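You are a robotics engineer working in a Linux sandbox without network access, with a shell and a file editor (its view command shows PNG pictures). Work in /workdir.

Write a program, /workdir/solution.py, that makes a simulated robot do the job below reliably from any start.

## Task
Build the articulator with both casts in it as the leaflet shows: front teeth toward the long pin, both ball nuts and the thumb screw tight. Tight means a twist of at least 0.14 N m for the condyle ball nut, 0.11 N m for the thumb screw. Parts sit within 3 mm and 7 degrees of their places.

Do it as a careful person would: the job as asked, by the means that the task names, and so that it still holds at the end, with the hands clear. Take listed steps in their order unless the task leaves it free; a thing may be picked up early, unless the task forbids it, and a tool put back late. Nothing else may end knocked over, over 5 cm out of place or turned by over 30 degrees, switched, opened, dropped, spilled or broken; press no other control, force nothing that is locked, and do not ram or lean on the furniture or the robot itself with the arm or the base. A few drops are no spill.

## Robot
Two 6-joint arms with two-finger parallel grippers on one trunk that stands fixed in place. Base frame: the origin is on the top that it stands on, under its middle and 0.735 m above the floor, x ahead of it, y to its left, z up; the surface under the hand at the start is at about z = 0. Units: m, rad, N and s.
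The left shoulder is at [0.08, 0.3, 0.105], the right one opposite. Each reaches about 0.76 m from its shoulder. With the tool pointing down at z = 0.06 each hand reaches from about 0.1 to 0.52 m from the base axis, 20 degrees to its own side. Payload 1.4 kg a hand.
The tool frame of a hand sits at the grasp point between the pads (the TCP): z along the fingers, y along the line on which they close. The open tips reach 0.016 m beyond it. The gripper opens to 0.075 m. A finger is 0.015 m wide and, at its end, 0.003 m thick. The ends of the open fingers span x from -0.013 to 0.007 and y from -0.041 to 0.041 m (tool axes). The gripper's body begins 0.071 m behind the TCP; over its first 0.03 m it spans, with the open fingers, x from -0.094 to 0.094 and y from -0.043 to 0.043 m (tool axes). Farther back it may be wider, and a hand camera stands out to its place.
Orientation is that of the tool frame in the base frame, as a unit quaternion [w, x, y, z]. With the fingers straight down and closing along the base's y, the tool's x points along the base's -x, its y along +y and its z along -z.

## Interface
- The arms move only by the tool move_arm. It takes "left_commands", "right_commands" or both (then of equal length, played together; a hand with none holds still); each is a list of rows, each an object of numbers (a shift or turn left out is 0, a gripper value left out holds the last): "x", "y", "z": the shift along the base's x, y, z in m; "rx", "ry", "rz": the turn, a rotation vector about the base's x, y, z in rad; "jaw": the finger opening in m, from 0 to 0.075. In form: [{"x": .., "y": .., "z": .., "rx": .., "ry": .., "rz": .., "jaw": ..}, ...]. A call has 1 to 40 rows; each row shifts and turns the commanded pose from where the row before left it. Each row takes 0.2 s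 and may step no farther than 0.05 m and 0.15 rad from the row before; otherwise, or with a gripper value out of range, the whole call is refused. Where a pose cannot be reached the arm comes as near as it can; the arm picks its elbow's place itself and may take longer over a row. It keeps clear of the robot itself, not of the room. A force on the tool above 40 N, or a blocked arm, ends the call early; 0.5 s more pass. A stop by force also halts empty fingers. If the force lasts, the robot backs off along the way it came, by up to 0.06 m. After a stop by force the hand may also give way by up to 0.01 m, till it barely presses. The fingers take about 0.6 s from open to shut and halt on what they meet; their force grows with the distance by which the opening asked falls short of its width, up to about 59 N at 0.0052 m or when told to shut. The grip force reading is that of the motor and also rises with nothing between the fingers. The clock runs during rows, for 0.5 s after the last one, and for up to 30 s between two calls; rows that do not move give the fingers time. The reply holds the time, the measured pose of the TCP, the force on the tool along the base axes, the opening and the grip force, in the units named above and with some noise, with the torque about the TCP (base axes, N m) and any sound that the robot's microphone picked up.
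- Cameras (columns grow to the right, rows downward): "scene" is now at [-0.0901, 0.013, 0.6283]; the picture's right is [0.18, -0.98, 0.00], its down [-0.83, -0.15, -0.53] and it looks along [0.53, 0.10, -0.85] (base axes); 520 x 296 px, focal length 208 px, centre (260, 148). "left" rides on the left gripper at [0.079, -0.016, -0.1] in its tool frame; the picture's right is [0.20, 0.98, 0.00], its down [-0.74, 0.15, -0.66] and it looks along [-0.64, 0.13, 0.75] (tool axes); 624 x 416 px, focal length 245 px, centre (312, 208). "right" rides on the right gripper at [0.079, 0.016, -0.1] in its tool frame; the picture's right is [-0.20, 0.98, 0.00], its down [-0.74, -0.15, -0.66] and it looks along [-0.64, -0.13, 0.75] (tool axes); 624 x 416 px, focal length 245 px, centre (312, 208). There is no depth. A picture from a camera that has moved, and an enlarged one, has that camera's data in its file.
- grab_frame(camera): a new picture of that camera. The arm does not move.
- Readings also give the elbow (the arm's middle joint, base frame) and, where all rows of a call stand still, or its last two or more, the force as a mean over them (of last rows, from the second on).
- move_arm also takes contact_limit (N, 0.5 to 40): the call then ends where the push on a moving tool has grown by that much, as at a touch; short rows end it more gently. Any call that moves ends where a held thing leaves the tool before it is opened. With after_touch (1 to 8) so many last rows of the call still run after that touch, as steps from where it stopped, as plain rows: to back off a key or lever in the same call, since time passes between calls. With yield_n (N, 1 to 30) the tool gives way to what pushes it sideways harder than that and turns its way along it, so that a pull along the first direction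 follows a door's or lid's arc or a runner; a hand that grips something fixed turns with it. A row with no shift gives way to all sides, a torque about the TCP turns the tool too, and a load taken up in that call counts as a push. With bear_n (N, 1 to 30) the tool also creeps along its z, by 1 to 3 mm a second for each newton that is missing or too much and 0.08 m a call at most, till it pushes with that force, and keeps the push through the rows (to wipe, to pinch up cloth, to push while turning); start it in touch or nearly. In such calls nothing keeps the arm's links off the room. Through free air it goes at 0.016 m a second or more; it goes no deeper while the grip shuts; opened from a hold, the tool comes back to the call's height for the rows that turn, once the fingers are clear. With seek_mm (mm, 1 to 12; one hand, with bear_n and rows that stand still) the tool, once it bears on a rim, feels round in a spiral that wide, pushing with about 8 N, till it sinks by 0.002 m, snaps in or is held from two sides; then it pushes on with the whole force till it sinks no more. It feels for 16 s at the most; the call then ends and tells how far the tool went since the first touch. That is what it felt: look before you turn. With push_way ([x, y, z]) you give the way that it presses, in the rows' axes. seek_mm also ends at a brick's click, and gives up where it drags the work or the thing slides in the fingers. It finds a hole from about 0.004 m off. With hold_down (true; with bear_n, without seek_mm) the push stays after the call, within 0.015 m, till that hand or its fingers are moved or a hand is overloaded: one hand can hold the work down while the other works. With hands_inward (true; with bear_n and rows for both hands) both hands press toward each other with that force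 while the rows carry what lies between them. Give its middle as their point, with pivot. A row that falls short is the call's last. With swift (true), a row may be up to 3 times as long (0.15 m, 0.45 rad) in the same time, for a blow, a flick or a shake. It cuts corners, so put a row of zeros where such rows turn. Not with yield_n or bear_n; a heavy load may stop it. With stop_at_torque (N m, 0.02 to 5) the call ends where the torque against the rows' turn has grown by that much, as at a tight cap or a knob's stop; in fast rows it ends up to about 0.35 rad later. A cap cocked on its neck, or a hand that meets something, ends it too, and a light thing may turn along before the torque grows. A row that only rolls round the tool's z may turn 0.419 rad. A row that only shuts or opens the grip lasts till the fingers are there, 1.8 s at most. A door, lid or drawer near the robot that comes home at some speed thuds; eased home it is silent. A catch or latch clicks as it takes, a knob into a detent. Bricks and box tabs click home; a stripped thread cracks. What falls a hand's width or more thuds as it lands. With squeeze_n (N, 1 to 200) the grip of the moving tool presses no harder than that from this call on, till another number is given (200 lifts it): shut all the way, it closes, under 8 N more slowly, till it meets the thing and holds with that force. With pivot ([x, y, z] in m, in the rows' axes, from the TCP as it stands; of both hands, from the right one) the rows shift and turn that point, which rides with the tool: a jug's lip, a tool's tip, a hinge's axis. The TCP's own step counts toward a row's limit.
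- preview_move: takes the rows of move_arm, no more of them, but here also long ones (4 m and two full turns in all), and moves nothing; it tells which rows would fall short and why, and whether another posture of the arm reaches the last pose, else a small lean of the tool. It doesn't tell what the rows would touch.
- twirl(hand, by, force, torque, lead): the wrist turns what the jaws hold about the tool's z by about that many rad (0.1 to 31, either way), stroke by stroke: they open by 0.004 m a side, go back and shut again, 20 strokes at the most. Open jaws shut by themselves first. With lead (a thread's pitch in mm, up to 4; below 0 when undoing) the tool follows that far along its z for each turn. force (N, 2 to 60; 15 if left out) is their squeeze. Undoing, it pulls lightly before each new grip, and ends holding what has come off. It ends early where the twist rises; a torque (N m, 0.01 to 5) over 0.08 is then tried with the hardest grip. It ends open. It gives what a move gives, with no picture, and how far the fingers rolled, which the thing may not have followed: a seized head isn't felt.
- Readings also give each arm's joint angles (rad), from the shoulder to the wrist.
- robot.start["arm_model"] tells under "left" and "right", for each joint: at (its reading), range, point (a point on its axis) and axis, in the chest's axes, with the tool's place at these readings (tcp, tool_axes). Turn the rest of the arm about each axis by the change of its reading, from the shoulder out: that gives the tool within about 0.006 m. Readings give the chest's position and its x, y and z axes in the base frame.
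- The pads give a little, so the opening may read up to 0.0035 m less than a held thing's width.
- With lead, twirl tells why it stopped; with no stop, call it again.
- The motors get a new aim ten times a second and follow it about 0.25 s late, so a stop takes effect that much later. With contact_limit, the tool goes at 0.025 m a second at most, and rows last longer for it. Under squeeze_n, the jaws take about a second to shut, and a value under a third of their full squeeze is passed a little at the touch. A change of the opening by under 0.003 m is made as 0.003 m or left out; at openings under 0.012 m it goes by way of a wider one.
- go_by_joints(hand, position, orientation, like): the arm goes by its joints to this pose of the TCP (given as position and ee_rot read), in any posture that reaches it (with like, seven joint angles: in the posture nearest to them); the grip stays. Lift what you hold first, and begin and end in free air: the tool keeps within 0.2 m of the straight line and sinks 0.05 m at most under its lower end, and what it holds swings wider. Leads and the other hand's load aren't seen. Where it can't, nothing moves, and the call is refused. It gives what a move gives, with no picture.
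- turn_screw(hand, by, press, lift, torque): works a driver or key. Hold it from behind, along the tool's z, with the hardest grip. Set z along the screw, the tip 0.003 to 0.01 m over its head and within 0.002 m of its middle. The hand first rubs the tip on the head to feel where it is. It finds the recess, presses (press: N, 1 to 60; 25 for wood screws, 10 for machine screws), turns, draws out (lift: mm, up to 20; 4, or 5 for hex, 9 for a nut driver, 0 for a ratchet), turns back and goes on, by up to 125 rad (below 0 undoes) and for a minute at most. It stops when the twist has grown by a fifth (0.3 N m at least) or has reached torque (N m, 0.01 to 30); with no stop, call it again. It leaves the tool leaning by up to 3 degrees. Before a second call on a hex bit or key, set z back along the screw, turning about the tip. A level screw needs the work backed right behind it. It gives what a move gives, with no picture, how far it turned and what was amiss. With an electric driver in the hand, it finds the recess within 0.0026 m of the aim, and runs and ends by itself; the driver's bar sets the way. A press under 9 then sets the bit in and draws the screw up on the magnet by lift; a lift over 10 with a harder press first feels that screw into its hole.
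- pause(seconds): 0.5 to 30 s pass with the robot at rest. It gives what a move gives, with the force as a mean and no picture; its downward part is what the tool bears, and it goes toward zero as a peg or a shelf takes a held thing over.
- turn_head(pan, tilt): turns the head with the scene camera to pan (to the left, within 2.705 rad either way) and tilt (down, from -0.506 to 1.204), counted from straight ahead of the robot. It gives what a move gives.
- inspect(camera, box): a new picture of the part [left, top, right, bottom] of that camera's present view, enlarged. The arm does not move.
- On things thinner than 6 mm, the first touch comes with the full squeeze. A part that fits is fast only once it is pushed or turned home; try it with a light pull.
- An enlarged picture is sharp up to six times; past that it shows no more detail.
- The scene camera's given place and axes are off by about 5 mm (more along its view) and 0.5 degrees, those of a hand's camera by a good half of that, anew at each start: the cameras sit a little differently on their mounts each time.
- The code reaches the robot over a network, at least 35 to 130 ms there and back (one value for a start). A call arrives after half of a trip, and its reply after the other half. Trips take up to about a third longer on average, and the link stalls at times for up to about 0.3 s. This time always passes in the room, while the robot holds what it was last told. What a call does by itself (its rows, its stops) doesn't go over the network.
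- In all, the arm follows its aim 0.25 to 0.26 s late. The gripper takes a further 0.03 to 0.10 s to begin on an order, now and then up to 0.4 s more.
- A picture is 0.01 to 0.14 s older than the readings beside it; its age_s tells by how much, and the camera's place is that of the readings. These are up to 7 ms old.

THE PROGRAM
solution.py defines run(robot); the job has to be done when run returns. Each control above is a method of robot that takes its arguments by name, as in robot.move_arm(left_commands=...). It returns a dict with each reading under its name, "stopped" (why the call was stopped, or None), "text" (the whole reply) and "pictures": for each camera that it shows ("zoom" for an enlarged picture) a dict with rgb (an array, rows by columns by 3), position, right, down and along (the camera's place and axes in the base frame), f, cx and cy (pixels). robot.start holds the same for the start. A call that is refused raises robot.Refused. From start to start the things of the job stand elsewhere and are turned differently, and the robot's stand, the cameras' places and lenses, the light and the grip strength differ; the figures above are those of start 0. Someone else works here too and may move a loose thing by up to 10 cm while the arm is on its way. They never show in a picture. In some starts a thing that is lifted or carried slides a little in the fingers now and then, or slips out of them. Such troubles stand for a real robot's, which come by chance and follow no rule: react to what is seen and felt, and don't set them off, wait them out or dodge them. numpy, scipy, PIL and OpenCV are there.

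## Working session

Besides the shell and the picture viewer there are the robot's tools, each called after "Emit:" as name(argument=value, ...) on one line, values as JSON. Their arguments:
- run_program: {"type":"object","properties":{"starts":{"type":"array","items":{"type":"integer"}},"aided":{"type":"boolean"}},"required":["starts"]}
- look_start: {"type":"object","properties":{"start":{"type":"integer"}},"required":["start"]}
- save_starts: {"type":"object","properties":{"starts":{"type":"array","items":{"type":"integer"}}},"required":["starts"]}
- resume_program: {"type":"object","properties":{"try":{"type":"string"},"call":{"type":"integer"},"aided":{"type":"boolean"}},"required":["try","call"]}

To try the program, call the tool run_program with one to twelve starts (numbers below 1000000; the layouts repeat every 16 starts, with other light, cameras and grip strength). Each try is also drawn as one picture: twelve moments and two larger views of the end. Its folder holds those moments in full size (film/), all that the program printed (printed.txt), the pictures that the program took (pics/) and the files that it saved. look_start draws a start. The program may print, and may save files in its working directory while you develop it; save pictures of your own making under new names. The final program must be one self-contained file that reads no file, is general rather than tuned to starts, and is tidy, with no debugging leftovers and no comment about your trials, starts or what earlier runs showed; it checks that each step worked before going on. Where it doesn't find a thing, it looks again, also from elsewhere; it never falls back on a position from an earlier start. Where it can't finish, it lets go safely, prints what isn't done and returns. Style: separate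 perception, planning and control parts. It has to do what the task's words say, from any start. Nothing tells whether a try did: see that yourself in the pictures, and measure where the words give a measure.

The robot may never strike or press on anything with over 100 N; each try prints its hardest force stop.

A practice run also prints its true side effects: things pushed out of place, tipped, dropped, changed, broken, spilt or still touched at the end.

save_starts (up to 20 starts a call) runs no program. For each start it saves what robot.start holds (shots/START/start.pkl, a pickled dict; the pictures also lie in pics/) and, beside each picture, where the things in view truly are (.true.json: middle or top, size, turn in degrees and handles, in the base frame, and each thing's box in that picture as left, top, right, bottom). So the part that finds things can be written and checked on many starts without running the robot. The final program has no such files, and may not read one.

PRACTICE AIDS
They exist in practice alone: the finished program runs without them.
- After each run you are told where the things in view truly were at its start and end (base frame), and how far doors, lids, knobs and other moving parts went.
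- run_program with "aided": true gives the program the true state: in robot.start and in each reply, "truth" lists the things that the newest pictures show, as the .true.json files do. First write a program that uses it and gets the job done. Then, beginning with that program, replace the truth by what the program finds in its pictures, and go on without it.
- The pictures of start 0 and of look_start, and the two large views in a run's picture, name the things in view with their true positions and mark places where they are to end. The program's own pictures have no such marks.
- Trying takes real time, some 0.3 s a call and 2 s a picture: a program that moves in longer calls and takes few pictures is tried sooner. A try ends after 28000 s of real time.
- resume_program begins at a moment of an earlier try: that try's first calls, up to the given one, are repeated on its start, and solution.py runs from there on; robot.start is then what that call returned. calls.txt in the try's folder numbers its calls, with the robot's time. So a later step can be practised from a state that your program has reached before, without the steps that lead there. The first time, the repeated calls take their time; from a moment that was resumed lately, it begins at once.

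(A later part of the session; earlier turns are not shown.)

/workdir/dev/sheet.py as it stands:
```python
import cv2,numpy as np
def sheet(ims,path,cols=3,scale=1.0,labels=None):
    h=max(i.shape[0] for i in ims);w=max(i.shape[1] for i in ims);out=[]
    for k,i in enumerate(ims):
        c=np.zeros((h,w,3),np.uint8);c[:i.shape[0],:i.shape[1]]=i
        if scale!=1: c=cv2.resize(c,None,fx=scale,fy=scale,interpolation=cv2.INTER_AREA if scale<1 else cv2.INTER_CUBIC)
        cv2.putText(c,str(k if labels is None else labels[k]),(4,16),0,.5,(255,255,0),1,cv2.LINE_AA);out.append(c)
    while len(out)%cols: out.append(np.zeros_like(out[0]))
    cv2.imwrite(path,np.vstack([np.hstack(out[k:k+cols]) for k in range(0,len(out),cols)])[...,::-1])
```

```bash
cd /workdir/runs/014_start0; grep -v checkpoint log.txt | cut -c1-150 | awk 'NR>4&&NR<28 || /nut \[/ || /stop_at/ || /base/' 
```

```text
266 320s left [25.0 21.5 -98.5]
267 325s    m l=13 [1.7 -.9 .8 -.1 .2 -.1] F [3 -2 2] T 0.08 w 31.6 0  
270 325s   look l 3 0.97 [-1.4 -2.3 .5]  
271 328s    m l=6 [-.6 -.7 4.8 -.6 -.4 -.1] F [-3 1 -0] T 0.01 w 31.6 0  
272 328s    m l=1 [-.7 -.7 4.8 -.6 -.4 -.1] F [-1 1 -0] T 0.02 w 31.6 0  
275 328s   look l 3 0.96 [.2 .2 -.4]  
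276 332s    m l=10 [-.4 -.0 3.3 -.4 .0 -.1] F [1 -1 0] T 0.01 w 31.6 0  
277 334s    m l=10 [.5 -.0 -1.3 -.1 .1 .2] F [3 -2 1] T 0.01 w 31.6 0  
278 337s    m l=10 [.3 .6 -1.5 .2 .1 -.0] F [3 -2 1] T 0.0 w 31.6 0  
279 339s    m l=9 [.8 .3 -.4 .0 .1 -.2] F [-3 4 -2] T -0.09 w 31.6 0  
282 339s   look l 3 0.97 [.6 .6 .1]  
283 342s    m l=10 [-.1 -.6 .2 .3 -.4 .1] F [2 -2 0] T -0.03 w 31.6 0  
284 345s    m l=9 [-.9 1.7 1.9 .2 -.5 -.6] F [-1 1 -1] T -0.04 w 31.6 0  
287 345s   look l 3 0.97 [.6 .6 -1.7]  
288 348s    m l=10 [-.9 .4 1.9 .4 -.4 -.0] F [-2 2 -2] T 0.01 w 31.6 0  
289 351s    m l=10 [.9 -.2 .1 -.1 -.2 -.0] F [1 -1 1] T 0.02 w 31.6 0  
290 353s    m l=10 [.4 .6 -.8 .1 .0 .0] F [-1 1 -1] T 0.0 w 31.6 0  
291 355s    m squeeze=12 l=2 [-.4 .7 1.9 .1 .0 -.1] F [-0 0 0] T -0.05 w 18.8 15  
292 360s    m stop_at=0.12 l=16 [.7 .4 -.1 -.6 -.0 .3] F [-10 4 0] T 0.09 w 18.8 15  
293 361s    m l=1 [.5 .4 .5 -.4 .1 .3] F [-3 1 -1] T 0.0 w 30.8 0  
294 365s    m l=16 [.6 .3 1.2 -.4 -.1 -.3] F [-4 6 -3] T -0.08 w 30.8 0  
297 365s   look l 3 0.97 [.0 -.1 -.2]  
297 365s nut [.1 .0 6.2 .3 -.3 .0]
299 372s    m stop_at=0.12 l=16 [.3 -1.3 -.3 -.7 -.0 .4] F [2 -2 1] T 0.08 w 18.8 15  
303 383s    m stop_at=0.12 l=16 [.3 -1.2 -.7 -.5 .3 .2] F [-9 5 0] T 0.02 w 19.3 14  
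307 394s    m stop_at=0.12 l=16 [.4 -1.1 -.4 -.5 .3 .3] F [-8 4 1] T 0.07 w 18.8 15  
312 399s nut [.1 .0 5.2 .5 -.3 .0]
314 406s    m stop_at=0.12 l=16 [.5 -1.4 -2.9 -.5 .3 .1] F [-8 3 -0] T 0.09 w 19.3 9  
318 417s    m stop_at=0.12 l=16 [.4 -1.1 -.2 -.5 .3 .2] F [-9 4 0] T 0.05 w 19.3 15  
322 428s    m stop_at=0.12 l=16 [.7 -.6 .2 -.2 .4 .3] F [-9 4 0] T 0.06 w 18.8 13  
327 432s nut [-.2 .1 4.2 .3 -.5 .0]
329 440s    m stop_at=0.12 l=16 [.8 -1.1 -.2 -.7 .3 .3] F [-9 3 -0] T 0.08 w 19.0 8  
333 451s    m stop_at=0.12 l=16 [.8 -.5 .2 -.3 .3 .2] F [-9 5 -0] T 0.09 w 19.6 8  
337 462s    m stop_at=0.12 l=16 [.7 -.6 .7 -.4 .2 .3] F [-8 3 -0] T 0.04 w 18.8 15  
342 467s nut [-.0 -.0 3.2 .4 -.2 .0]
344 474s    m stop_at=0.12 l=16 [.5 -.4 .5 -.3 .2 .4] F [-5 4 -0] T 0.06 w 19.0 8  
348 486s    m stop_at=0.12 l=16 [.3 -.1 .8 -.6 .3 .3] F [-5 3 -1] T 0.07 w 19.6 8  
352 497s    m stop_at=0.12 l=16 [.2 -1.4 -.5 -.2 .5 .1] F [-8 4 1] T 0.08 w 18.8 15  
357 502s nut [-.0 -.1 2.2 .4 -.3 .0]
359 509s    m stop_at=0.12 l=16 [.4 -1.4 1.3 -.2 .2 .2] F [4 -3 1] T 0.06 w 19.3 9  
363 520s    m stop_at=0.12 l=16 [.2 -.5 1.6 -.2 .3 .2] F [-2 0 -0] T 0.05 w 19.6 8  
367 531s    m stop_at=0.12 l=16 [.4 -.7 -.0 -.4 .4 .2] F [-8 4 -0] T 0.09 w 18.8 13  
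372 536s nut [.0 -.1 1.2 .3 -.3 .0]
374 542s    m stop_at=0.12 l=16 [.4 -.2 .9 -.5 .3 .5] F [-5 4 0] T 0.08 w 19.0 15  
378 553s    m stop_at=0.12 l=16 [.5 -.7 2.7 -.5 .2 .7] F [-5 3 -1] T 0.12 w 19.3 7  
382 566s    m stop_at=0.12 l=16 [.2 1.3 2.0 -.1 .1 .6] F [0 0 0] T 0.05 w 19.3 12  
387 570s nut [-.1 -.1 .6 .4 -.3 .0]
389 578s    m stop_at=0.12 l=16 [.4 1.1 2.0 -.1 .4 .9] F [-7 4 -1] T 0.11 w 19.3 11  
393 588s    m stop_at=0.12 l=16 [-3.3 -4.7 -.1 .8 -2.6 63.1] F [-1 -0 0] T -0.03 w 19.0 12 stopped in row 9 (left hand): the torque grew by the amount
398 591s nut [.0 -.1 .6 .5 -.4 .0]
```

```bash
cd /workdir; ls; ls dev dev/src; wc -l dev/src/*.py dev/harness.py; cat solution.py
```

```text
dev
pics
runs
shots
solution.py
start0
dev:
__pycache__
ba.py
ba2.py
bodies.pkl
build.py
ed.py
fing0.py
fing1.py
fitlib.py
fr0.py
fr1.py
grip0.py
hands.pkl
harness.py
kin0.py
kin1.py
kin2.py
kin_data.pkl
lib.py
par.json
rect0.py
rect1.py
shapes_p.py
sheet.py
src
t_plan.py
t_scene.py
t_search.py
t_sw.py
t_ua.py
ws.py
x_core.py

dev/src:
a_geometry.py
b_solids.py
c_parts.py
d_tracker.py
e_hand.py
f_search.py
g_scene.py
h_plan.py
i_arm.py
i_fit.py
i_screw.py
j_job.py
  189 dev/src/a_geometry.py
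  135 dev/src/b_solids.py
  210 dev/src/c_parts.py
  394 dev/src/d_tracker.py
  106 dev/src/e_hand.py
   99 dev/src/f_search.py
  239 dev/src/g_scene.py
  212 dev/src/h_plan.py
  108 dev/src/i_arm.py
   76 dev/src/i_fit.py
   59 dev/src/i_screw.py
   82 dev/src/j_job.py
  102 dev/harness.py
 2011 total
import sys; sys.path.insert(0,'/workdir/dev')
from harness import *
def run(robot):
    J,(p,g)=begin(robot,'/workdir/runs/012_start0/ck/0260.pkl');S=J.scene
    hand=g.hand;arm=J.arms[hand];F=Fitting(S,arm,p,g);F.release()
    hand,tilt,a,b=J.planner.sweep(p,hand);log(hand.side,V(np.array([tilt,a,b])/DEG));arm=J.arms[hand];J.park(S.other(hand))
    W=Screwing(S,arm,p,tilt,a,b)
    arm.travel(J.planner.raised(hand,hand.reading_for(W.goal(b)),W.goal(b)[2,3]+.035),W.opening);W.look()
    arm.move(W.goal(b));W.rehearse();bad=0
    for k in range(24):
        checkpoint(f'stroke {k}',p,(hand,tilt,a,b),[W.sags(h) for h in W.headings],W.level)
        ok=W.stroke(12,stop_at_torque=.12);W.back();bad+=not ok
        if k%3==0 or not ok: W.look();log('nut',V(rel(p)))
        if not ok and W.level<1*MM or bad>3: break
    checkpoint('end',p,(hand,tilt,a,b),[W.sags(h) for h in W.headings],W.level)
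```

```bash
cd /workdir/dev; cat src/a_geometry.py src/b_solids.py src/c_parts.py
```

```text
"""Builds the dental articulator of the leaflet, with both casts in it.

The file has five parts: geometry, the shapes of the parts, perception, planning and control.
The job itself, step by step, stands at the end.  Lengths are in metres, except in the shape
tables, which are in millimetres.
"""
import itertools
import math

import cv2
import numpy as np
from scipy.linalg import block_diag
from scipy.spatial import ConvexHull
from scipy.spatial.transform import Rotation

cv2.setNumThreads(1)

# =============================================================================================
# Geometry
# =============================================================================================

MM = 0.001
DEG = math.pi / 180
UP = np.array([0.0, 0.0, 1.0])
DOWN = np.diag([-1.0, 1.0, -1.0])


def rot(vector):
    return cv2.Rodrigues(np.asarray(vector, float))[0]


def rotvec(matrix):
    return Rotation.from_matrix(matrix).as_rotvec()


def rot_x(a):
    c, s = math.cos(a), math.sin(a)
    return np.array([[1, 0, 0], [0, c, -s], [0, s, c]])


def rot_y(a):
    c, s = math.cos(a), math.sin(a)
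    return np.array([[c, 0, s], [0, 1, 0], [-s, 0, c]])


def rot_z(a):
    c, s = math.cos(a), math.sin(a)
    return np.array([[c, -s, 0], [s, c, 0], [0, 0, 1]])


def pose(rotation=None, position=None):
    T = np.eye(4)
    if rotation is not None:
        T[:3, :3] = rotation
    if position is not None:
        T[:3, 3] = position
    return T


def inverse(T):
    return pose(T[:3, :3].T, -T[:3, :3].T @ T[:3, 3])


def apply(T, points):
    return np.asarray(points, float) @ T[:3, :3].T + T[:3, 3]


def shifted(T, shift):
    return pose(T[:3, :3], T[:3, 3] + shift)


def turned(T, vector, about):
    """T turned by a rotation vector about a point, both in T's parent frame."""
    R = rot(vector)
    return pose(R @ T[:3, :3], about + R @ (T[:3, 3] - about))


def step(twist):
    """The pose of a twist (shift, rotation vector)."""
    return pose(rot(twist[3:]), twist[:3])


def twist_of(T):
    return np.r_[T[:3, 3], rotvec(T[:3, :3])]


def difference(A, B):
    """The shift and turn, along the parent's axes, that take pose A to pose B."""
    return np.r_[B[:3, 3] - A[:3, 3], rotvec(B[:3, :3] @ A[:3, :3].T)]


def moved(T, change):
    """The pose that differs from T by a shift and turn along the parent's axes."""
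    return pose(rot(change[3:]) @ T[:3, :3], T[:3, 3] + change[:3])


def norm(v):
    return float(np.linalg.norm(v))


def unit(v):
    return v / np.maximum(np.linalg.norm(v, axis=-1, keepdims=True), 1e-12)


def wrap(angle, period=2 * math.pi):
    return (angle + period / 2) % period - period / 2


def yaw_of(T):
    return math.atan2(T[1, 0] - T[0, 1], T[0, 0] + T[1, 1])


def lean_of(T):
    return math.acos(min(1.0, max(-1.0, T[2, 2])))


def upright(T):
    return pose(rot_z(yaw_of(T)), T[:3, 3])


def spread(shift, turn):
    """A covariance from standard deviations in mm and degrees (one number or three each)."""
    return np.diag(np.r_[np.ones(3) * shift * MM, np.ones(3) * turn * DEG] ** 2)


def recast(cov, rotation):
    """The covariance of a twist, along axes that are turned by the rotation."""
    both = np.kron(np.eye(2), rotation)
    return both.T @ cov @ both


def between(A, B, share):
    return moved(A, share * difference(A, B))


def tool_axes(heading, tilt):
    """Fingers down and closing level, then tilted to point toward the heading."""
    return rot_z(heading) @ rot_y(-tilt) @ DOWN


class Chain:
    """The kinematics of one arm, with the elbow up."""

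    LOWEST = np.array([-2.5, -1.53, 0.035, -1.536, -1.53, -2.059])
    HIGHEST = np.array([2.5, 2.05, 3.05, 1.536, 1.53, 2.059])
    SHOULDER, UPPER_ARM, WRIST = 0.02, 0.264, 0.074
    FOREARM = np.array([0.245, 0.0, 0.06])
    TOOL = np.array([-0.044, 0.0, -0.1663])

    def __init__(self, foot):
        self.foot = np.asarray(foot, float)

    def frames(self, q):
        """The poses of the shoulder, the upper arm, the forearm and the tool."""
        shoulder = pose(rot_z(q[0]), self.foot)
        upper = shoulder @ pose(rot_y(q[1]), [self.SHOULDER, 0, 0])
        fore = upper @ pose(rot_y(q[2] - math.pi / 2), [0, 0, self.UPPER_ARM])
        wrist = fore @ pose(rot_y(q[3] - math.pi / 2), self.FOREARM)
        flange = wrist @ pose(rot_x(q[4]) @ rot_z(q[5]), [0, 0, -self.WRIST])
        return shoulder, upper, fore, flange @ pose(DOWN, self.TOOL)

    def forward(self, q):
        return self.frames(q)[-1]

    def joints(self, T):
        """The joint angles for a pose of the tool; too far away, those of the stretched arm."""
        R = T[:3, :3] @ DOWN
        x, y, z = T[:3, 3] - R @ self.TOOL - self.foot
        swing = math.atan2(y, x)
        M = rot_z(-swing) @ R
        pitch = math.atan2(M[0, 2], M[2, 2])
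        out = math.hypot(x, y) - self.SHOULDER + self.WRIST * math.sin(pitch)
        up = z + self.WRIST * math.cos(pitch)
        span, upper, fore = math.hypot(out, up), self.UPPER_ARM, math.hypot(*self.FOREARM)
        bend = (upper ** 2 + span ** 2 - fore ** 2) / (2 * upper * span)
        lift = math.atan2(out, up) - math.acos(min(1.0, bend))
        slope = (math.atan2(out - upper * math.sin(lift), up - upper * math.cos(lift))
                 + math.atan2(self.FOREARM[2], self.FOREARM[0]))
        return np.array([swing, lift, slope - lift, pitch + math.pi - slope,
                         -math.asin(min(1.0, max(-1.0, M[1, 2]))), math.atan2(M[1, 0], M[1, 1])])

    def margin(self, T):
        """How far, in rad, the joints stay from their limits and the elbow from straight."""
        q = self.joints(T)
        return min((q - self.LOWEST).min(), (self.HIGHEST - q).min(), q[2] - 0.55)

    def jacobian(self, q):
        T = self.forward(q)
        return np.array([difference(T, self.forward(q + 1e-4 * e)) for e in np.eye(6)]).T / 1e-4


# =============================================================================================
# Shapes
# =============================================================================================

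def circle(radius, x=0.0, y=0.0, sides=40):
    a = np.arange(sides) * 2 * math.pi / sides
    return np.c_[x + radius * np.cos(a), y + radius * np.sin(a)]


def mirrored(half):
    """A whole outline from its left half, listed from the back (+x) to the front."""
    half = np.asarray(half, float)
    return np.r_[half, (half[half[:, 1] > 0.1] * [1, -1])[::-1]]


def rectangle(x0, x1, y0, y1):
    return np.array([[x1, y0], [x1, y1], [x0, y1], [x0, y0]], float)


def hull_planes(points):
    """Rows (normal, offset) of the convex hull; inside, normal . p + offset is negative."""
    planes = ConvexHull(points).equations
    return planes[np.unique(planes.round(5), axis=0, return_index=True)[1]]


class Solid:
    """A stack of level outlines, bottom first, as the edges that a picture may show of it.

    Each edge has the normals of its two faces.  Creases show from anywhere, other edges only as
    outline.  `unused` lists the levels whose edges are too vague to be measured.  `blocks` are
    the convex pieces that stand for it where it hides or obstructs other things: outlines, or
    lists of its corners.
    """

    def __init__(self, levels, colour, unused=(), blocks=None, sides=True, creases=True,
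                 weight=1.0):
        V = np.array([np.c_[outline, np.full(len(outline), z)] for outline, z in levels]) * MM
        ahead = np.roll(V, -1, axis=1)
        faces = unit(np.cross(ahead[1:] - V[:-1], V[1:] - ahead[:-1]))
        caps = np.broadcast_to(UP, (1,) + V.shape[1:])
        below, above = np.r_[-caps, faces], np.r_[faces, caps]
        used = [k for k in range(len(V)) if k not in unused and k - len(V) not in unused]
        groups = [(V[used], ahead[used], above[used], below[used])]
        if sides:
            groups.append((V[:-1], V[1:], faces, np.roll(faces, 1, axis=1)))
        self.edges = np.concatenate([np.stack(g, 2).reshape(-1, 4, 3) for g in groups])
        n1, n2 = self.edges[:, 2], self.edges[:, 3]
        self.crease = ((n1 * n2).sum(1) < 0.8) & (n1[:, 2] - n2[:, 2] > 0.3) & creases
        self.colour, self.weight = colour, weight
        if blocks is None:
            self.blocks = [V[:, ::max(1, V.shape[1] // 10)].reshape(-1, 3)]
        else:
            self.blocks = [V[:, b].reshape(-1, 3) if isinstance(b, list) else
                           np.r_[np.c_[b, np.full(len(b), levels[0][1])],
                                 np.c_[b, np.full(len(b), levels[-1][1])]] * MM for b in blocks]


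class Rim:
    """The upper edge of a recess: all round for a dark hole, else where its wall is in sight."""

    def __init__(self, outline, z, colour, dark=True, weight=2.0):
        V = np.c_[outline, np.full(len(outline), z)] * MM
        ahead = np.roll(V, -1, axis=0)
        inward = unit(np.cross(UP, ahead - V))
        face = UP + 0 * inward if dark else inward
        self.edges = np.stack([V, ahead, face, unit(face + 0.02 * (inward - UP))], 1)
        self.crease = np.ones(len(V), bool)
        self.colour, self.weight, self.blocks = colour, weight, []


def hole(radius, x, y, z, colour):
    return Rim(circle(radius, x, y, 24), z, colour)


def prism(outline, z0, z1, colour, **options):
    return Solid([(outline, z0), (outline, z1)], colour, **options)


def lathe(profile, colour, x=0.0, y=0.0, **options):
    return Solid([(circle(r, x, y), z) for r, z in profile], colour, **options)


def peg(radius, x, y, z, height, colour):
    return lathe([(radius, z), (radius, z + 0.6 * height), (0.7 * radius, z + height)], colour,
                 x, y, unused=(0, 1))


class Shape:
    """Several solids as one rigid thing: points along their edges, and their convex blocks."""

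    SPACING = 1.0 * MM

    def __init__(self, *solids, spacing=SPACING):
        edges = np.concatenate([s.edges for s in solids])
        length = np.linalg.norm(edges[:, 1] - edges[:, 0], axis=1)
        count = np.maximum(1, np.round(length / spacing)).astype(int)
        index = np.repeat(np.arange(len(edges)), count)
        share = np.concatenate([(np.arange(n) + 0.5) / n for n in count])
        start, end, self.normal1, self.normal2 = edges[index].transpose(1, 0, 2)
        self.points = start + (end - start) * share[:, None]
        self.tangent = unit(end - start)
        self.length = (length / count)[index]

        def per_point(values):
            return np.concatenate([np.broadcast_to(v, len(s.edges))
                                   for s, v in zip(solids, values)])[index]

        self.crease = per_point([s.crease for s in solids])
        self.weight = per_point([s.weight for s in solids])
        self.colour = per_point([COLOURS.index(s.colour) for s in solids])
        self.solid = per_point(range(len(solids)))
        self.blocks = []
        for k, s in enumerate(solids):
            for block in s.blocks:
                middle = (block.min(0) + block.max(0)) / 2
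                radius = np.linalg.norm(block - middle, axis=1).max()
                own = k if len(s.blocks) == 1 else -1
                self.blocks.append((hull_planes(block), middle, radius, own))
        self.corners = edges[:, 0]
        cells = np.round(self.points / (4 * MM)).astype(int)
        self.cloud = self.points[np.unique(cells, axis=0, return_index=True)[1]]
        self.index, self.share, self.edges = index, share, edges
        self.low, self.high = self.corners.min(0), self.corners.max(0)
        self.middle = (self.low + self.high) / 2
        self.radius = np.linalg.norm(self.cloud - self.middle, axis=1).max()

    def distance(self, points):
        """How near the nearest of the points comes to the blocks; below 0 inside them."""
        return min(((points @ planes[:, :3].T + planes[:, 3]).max(1).min()
                    for planes, *_ in self.blocks), default=1.0)


COLOURS = ("none", "blue", "gold", "pink", "orange", "green", "hollow", "dark", "white")


# Each part's frame has x toward the studs, y to the left and z up, as the part sits in the end.

def base_shape():
    plate = mirrored([(98, 62), (96.8, 66.1), (93.8, 68.8), (90, 70), (70, 70), (66.2, 68.6),
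                      (63.4, 66), (62, 62), (62, 28.8), (60.3, 24.8), (57.9, 22.9), (55.3, 22.1),
                      (37.3, 22.1), (33.7, 23.1), (32, 24.3), (24.8, 31.4), (16.1, 36.7),
                      (5.7, 39.6), (-5.7, 39.6), (-16.1, 36.7), (-24.8, 31.4), (-31.8, 24.1),
                      (-33.7, 22.7), (-36.9, 22), (-56.4, 22), (-66, 19.5), (-71.5, 14.9),
                      (-74.6, 10.6), (-77, 0)])
    blocks = [rectangle(62, 98, -69, 69), rectangle(-70, 62, -22, 22), circle(39.5, sides=14),
              circle(21.5, -55, sides=12)]
    solids = [prism(plate, 2, 13.9, "blue", unused=(0,), blocks=blocks),
              peg(4.1, -59, 0, 14, 7, "none")]
    for side in (1, -1):
        solids += [lathe([(2.8, 14), (2.8, 91), (1.8, 93)], "none", 80, 55 * side, unused=(0, 1)),
                   peg(2.9, 13 * side, 0, 14, 6, "none")]
    return Shape(*solids)


def pillar_shape():
    return Shape(lathe([(9.2, 0), (9.95, 0.8), (9.95, 58.1), (9.2, 58.9)], "none", creases=False),
                 Rim(circle(4.1, sides=24), 58.9, "hollow", weight=0.5))


def bar_shape():
    outline = mirrored([(12, 0), (12, 56.2), (10.7, 61.6), (8, 65), (5.3, 66.7), (0, 68),
                        (-5.3, 66.7), (-8, 65), (-10.7, 61.6), (-12, 56.2), (-12, 0)])
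    return Shape(prism(outline, 0, 9.9, "blue"), *(hole(3.4, 0, y, 9.9, "blue") for y in (55, -55)))


def nut_shape():
    ball = [(5.8 * math.sin(a), 23.4 - 5.8 * math.cos(a)) for a in np.linspace(35, 174, 13) * DEG]
    return Shape(lathe([(10, 0), (10, 12.9), (2.6, 17.5)], "gold", unused=(2,)),
                 lathe(ball, "gold", unused=(0, -1)))


def table_shape():
    return Shape(lathe([(13.9, 0), (13.9, 11.1)], "dark"))


PLATE = mirrored([(23, 6.4), (20.1, 17), (13, 24.2), (3, 27), (-3, 27), (-13, 24.2), (-20.1, 17),
                  (-23, 6.4)])
PLASTER = mirrored([(26.2, 24.7), (25.1, 29), (22, 32.1), (17.6, 33.1), (-2.8, 33.1), (-16.3, 29.4),
                    (-26.4, 19.3), (-30.1, 5.6)])


def lower_plate_shape():
    return Shape(prism(PLATE, 0, 7.9, "dark"), *(hole(3.4, x, 0, 7.9, "dark") for x in (13, -13)),
                 *(peg(2.9, 0, y, 7.9, 5.8, "none") for y in (14, -14)))


def upper_plate_shape():
    return Shape(prism(PLATE, 0, 8.8, "orange"), hole(3, 0, 0, 8.8, "none"),
                 *(peg(2.6, x, 0, 8.8, 5.9, "none") for x in (13, -13)))


def lower_cast_shape():
    stone = mirrored([(27.2, 34.2), (24.9, 36.4), (-2.7, 36.4), (-17.1, 32.5), (-27.6, 21.9),
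                      (-31.4, 7.7)])
    arch = [([(-12.6, 0), (-7.6, 10), (4.5, 15.6), (26.1, 18.8), (25.3, 36.2), (4.8, 36.1),
              (-15.6, 27.9), (-27.3, 17.3), (-31.9, 0)], 18.3),
            ([(-19.4, 0), (-14.4, 12.7), (3.4, 18.7), (26.3, 22.9), (26, 32.5), (5.7, 31.8),
              (-11.2, 23.5), (-24.7, 11.5), (-27, 0)], 29.4),
            ([(-22, 0), (-17.7, 11), (1.4, 21.7), (20.1, 24.5), (19.1, 30.3), (2.1, 28.1),
              (-13.1, 22.4), (-21.6, 12.7), (-23.4, 0)], 32.9)]
    pieces = [[2, 3, 4, 5], [1, 2, 5, 6], [0, 1, 6, 7, 8], [0, 15, 10, 9, 8], [15, 14, 11, 10],
              [14, 13, 12, 11]]
    return Shape(prism(PLASTER, 0, 11, "none", unused=(1,)),
                 prism(stone, 11.5, 17, "gold", unused=(1,)),
                 prism(rectangle(16.6, 26.6, -17, 17), 17, 19.3, "gold", unused=(0,), sides=False,
                       creases=False),
                 Solid([(mirrored(half), z) for half, z in arch], "gold", unused=(0,),
                       creases=False, weight=0.4, blocks=pieces))


def upper_cast_shape():
    stone = mirrored([(27.5, 33.9), (25, 36.4), (-2.7, 36.5), (-17, 32.5), (-28.8, 20.5),
                      (-32.7, 6.7)])
    return Shape(prism(PLASTER, 24, 34, "white", unused=(0,)),
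                 prism(stone, 14, 22.2, "green", unused=(0,)),
                 *(hole(3.4, 0, y, 34, "white") for y in (14, -14)))


def wax_shape():
    outer = mirrored([(29.9, 17.2), (29.6, 33.3), (28.4, 35.1), (26.5, 36.1), (12.5, 35), (0, 32.3),
                      (-8.3, 29.3), (-15.5, 25.3), (-21.5, 20.3), (-26.3, 13.9), (-29.1, 7.1),
                      (-30, 0)])
    inner = mirrored([(26.4, 16.2), (26.1, 32.8), (12.9, 31.9), (0, 29), (-8.1, 25.8),
                      (-14.4, 22.1), (-19.7, 17.7), (-23.8, 11.8), (-26.2, 6), (-26.8, 0)])
    return Shape(prism(outer, 0, 11.5, "pink"), Rim(inner, 11.5, "pink", dark=False, weight=1.0))


def upper_arm_shape():
    plate = mirrored([(92.8, 62.1), (92, 64.6), (90, 67.8), (85.3, 69.9), (74.7, 69.9), (70.4, 68.4),
                      (67.9, 65.1), (66.9, 61.8), (66.9, 20), (65.4, 17.6), (63.2, 15.3), (59.6, 14),
                      (25, 14), (21.8, 15.2), (14.6, 21.5), (8, 24.7), (0, 26), (-8, 24.7),
                      (-14.6, 21.5), (-21.8, 15.2), (-25.3, 14), (-64.2, 13.8), (-69.9, 12.5),
                      (-73.6, 9.4), (-75.6, 6.5), (-77, 0)])
    blocks = [rectangle(67, 93, -69, 69), rectangle(-73, 67, -14, 14), circle(25.7, sides=12)]
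    solids = [prism(plate, 0, 9.9, "blue", blocks=blocks), hole(4.2, -59, 0, 17.8, "none"),
              lathe([(9.5, 9.9), (9.5, 17.8)], "none", -59, unused=(0,))]
    solids += [hole(3.45, x, 0, 9.9, "blue") for x in (13, 0, -13)]
    solids += [prism(rectangle(70, 90, y - 10.5, y + 10.5), 11, 16.6, "none", unused=(0,))
               for y in (55, -55)]
    return Shape(*solids)


def pin_shape():
    return Shape(lathe([(3.9, 10), (3.9, 98.3)], "none", unused=(0, 1)),
                 lathe([(7.4, 98.3), (7.4, 109), (6.8, 110.4), (5.4, 111)], "pink"))


def screw_shape():
    return Shape(lathe([(12.3, 22.7), (12.3, 33.6)], "dark"),
                 lathe([(8.3, 16.8), (8.3, 22.7)], "dark", unused=(1,)))


def finger_shape(side):
    """A finger whose pad lies in the plane y = 0 of the tool's frame."""
    levels = [(rectangle(x0, x1, *sorted([side * y0, side * y1])), z) for z, x0, x1, y0, y1 in
              [(-50, -58.9, 9.3, 2.5, 21.1), (-13.9, -27.5, 8.6, 0.5, 6.7),
               (13.4, -4.5, 7.8, -0.2, 2.4)]]
    return Shape(Solid(levels[:2], "dark", unused=(0, 1)), Solid(levels[1:], "dark", unused=(0,)))


def wrist_shape(camera_y):
    """Boxes round the gripper's body, its motor, and the camera on its stalk."""
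    boxes = [(-94, 12, -46, 46, -112, -52), (-80, -8, -36, 36, -240, -112),
             (-8, 70, -12, 12, -142, -112), (70, 106, camera_y - 18, camera_y + 18, -130, -92)]
    return Shape(*(prism(rectangle(*b[:4]), *b[4:], "none") for b in boxes), spacing=4 * MM)


BOARD_TOP = 8 * MM
BOARD = Shape(prism(rectangle(-134.7, 164.3, -399.4, 399.4), -8, 0, "none", unused=(0,), blocks=[],
                    weight=0.3), spacing=4 * MM)
HOLDER = Shape(prism(rectangle(-14.9, 14.9, -39.9, 39.9), 0, 29.8, "none"))
LEAFLET = Shape(Solid([(rectangle(174, 184, -270, 270), 0), (rectangle(296, 306, -270, 270), 265)],
                      "none"), spacing=4 * MM)
LINKS = [Shape(prism(rectangle(*b[:4]), *b[4:], "none"), spacing=6 * MM) for b in
         [(-40, 55, -42, 42, -105, 35), (-38, 38, -42, 42, 0, 300), (0, 285, -42, 42, -30, 100)]]
FINGERS = {side: finger_shape(side) for side in (1, -1)}
FINGERTIP = np.array([[-5.0, 0, 14.0], [7.8, 0, 14.0]]) * MM
WIDEST, RELEASE = 75 * MM, 9 * MM


class Grip:
    """Where a part is pinched: about the point (x, 0) of its frame, the tips down to height z.

    The fingers close along the part's y, turned by any of the headings (degrees).  The middle of
    the contact lies `depth` above the tips.
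    """

    def __init__(self, width, z, x=0.0, headings=(0,), depth=5.0):
        self.width, self.z, self.x, self.depth = width * MM, z * MM, x * MM, depth * MM
        self.headings = np.r_[headings, np.add(headings, 180)] * DEG

    def cost(self, tilt):
        """A tilted pad covers less of a part, which tells most where the grip is shallow."""
        return tilt * (1.0 + 6 * MM / self.depth)


class Kind:
    """What is known of a part beforehand.

    `turns` counts the headings in which it looks alike (0 if round), `raised` is how high it
    waits above the board, `place` its origin on the part named by `on`, and `travel` the way
    that it goes down from the first touch to there.
    """

    def __init__(self, name, shape, colour, turns=1, raised=0.0, grips=(), squeeze=40.0, on=None,
                 place=(0, 0, 0), travel=0.0, lift=25.0, thread=0.0, torque=0.0,
                 clarity=1.0):
        self.name, self.shape, self.colour, self.turns = name, shape, colour, turns
        self.raised, self.grips, self.squeeze = raised * MM, grips, squeeze
        self.on, self.place, self.travel = on, np.array(place, float) * MM, travel * MM
        self.lift, self.thread, self.torque, self.clarity = lift * MM, thread * MM, torque, clarity


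ACROSS, ALL_ROUND = (90,), range(0, 180, 15)
BASE = Kind("base", base_shape(), "blue")
PILLAR = Kind("pillar", pillar_shape(), None, 0, 0, [Grip(20, 36, 0, ALL_ROUND, 11)],
              on="base", place=(80, 55, 14), travel=79, clarity=0.9)
BAR = Kind("cross bar", bar_shape(), "blue", 2, 8, [Grip(24, -2, 0, ACROSS, 7)],
           on="base", place=(80, 0, 73), travel=20)
NUT = Kind("ball nut", nut_shape(), "gold", 0, 0, [Grip(20, 2.5, 0, ALL_ROUND)],
           on="base", place=(80, 55, 83), travel=10, thread=6.6, torque=0.14)
TABLE = Kind("incisal table", table_shape(), None, 0, 0, [Grip(28, 2, 0, ALL_ROUND)],
             on="base", place=(-59, 0, 14), travel=7)
LOWER_PLATE = Kind("lower plate", lower_plate_shape(), None, 2, 0,
                   [Grip(54, 1.7, depth=3), Grip(46, 1.7, 0, ACROSS, 3)],
                   on="base", place=(0, 0, 14), travel=6)
LOWER_CAST = Kind("lower cast", lower_cast_shape(), "gold", 1, 0, [Grip(58.6, 8, -2.1, ACROSS, 6)],
                  on="lower plate", place=(0, 0, 8), travel=6)
WAX = Kind("wax bite", wax_shape(), "pink", 1, 0, [Grip(60, 2, 0, ACROSS)], squeeze=8,
           on="lower cast", place=(-1.7, 0, 30.5), travel=4.5)
UPPER_CAST = Kind("upper cast", upper_cast_shape(), "white", 1, 4.2,
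                  [Grip(60.2, 12, -2.6, ACROSS, 6)],
                  on="wax bite", place=(1.7, 0, 7.5), travel=4.5, clarity=0.8)
UPPER_PLATE = Kind("upper plate", upper_plate_shape(), "orange", 2, 8.2,
                   [Grip(54, 1.7, depth=3.5), Grip(46, 1.7, 0, ACROSS, 3.5)],
                   on="upper cast", place=(0, 0, 34), travel=6)
UPPER_ARM = Kind("upper arm", upper_arm_shape(), "blue", 1, 8,
                 [Grip(28, -3, 40, depth=8), Grip(52, 0.5, 0, range(-30, 31, 10), 4.5)],
                 on="upper plate", place=(0, 0, 9), travel=10)
PIN = Kind("incisal pin", pin_shape(), "pink", 0, 0, [Grip(15, 98, 0, ALL_ROUND, 6)],
           on="upper arm", place=(-59, 0, -78), travel=96, lift=40)
SCREW = Kind("thumb screw", screw_shape(), None, 0, 13.5, [Grip(24.6, 22, 0, ALL_ROUND)],
             on="upper arm", place=(0, 0, -6.8), travel=16.8, torque=0.11)
```

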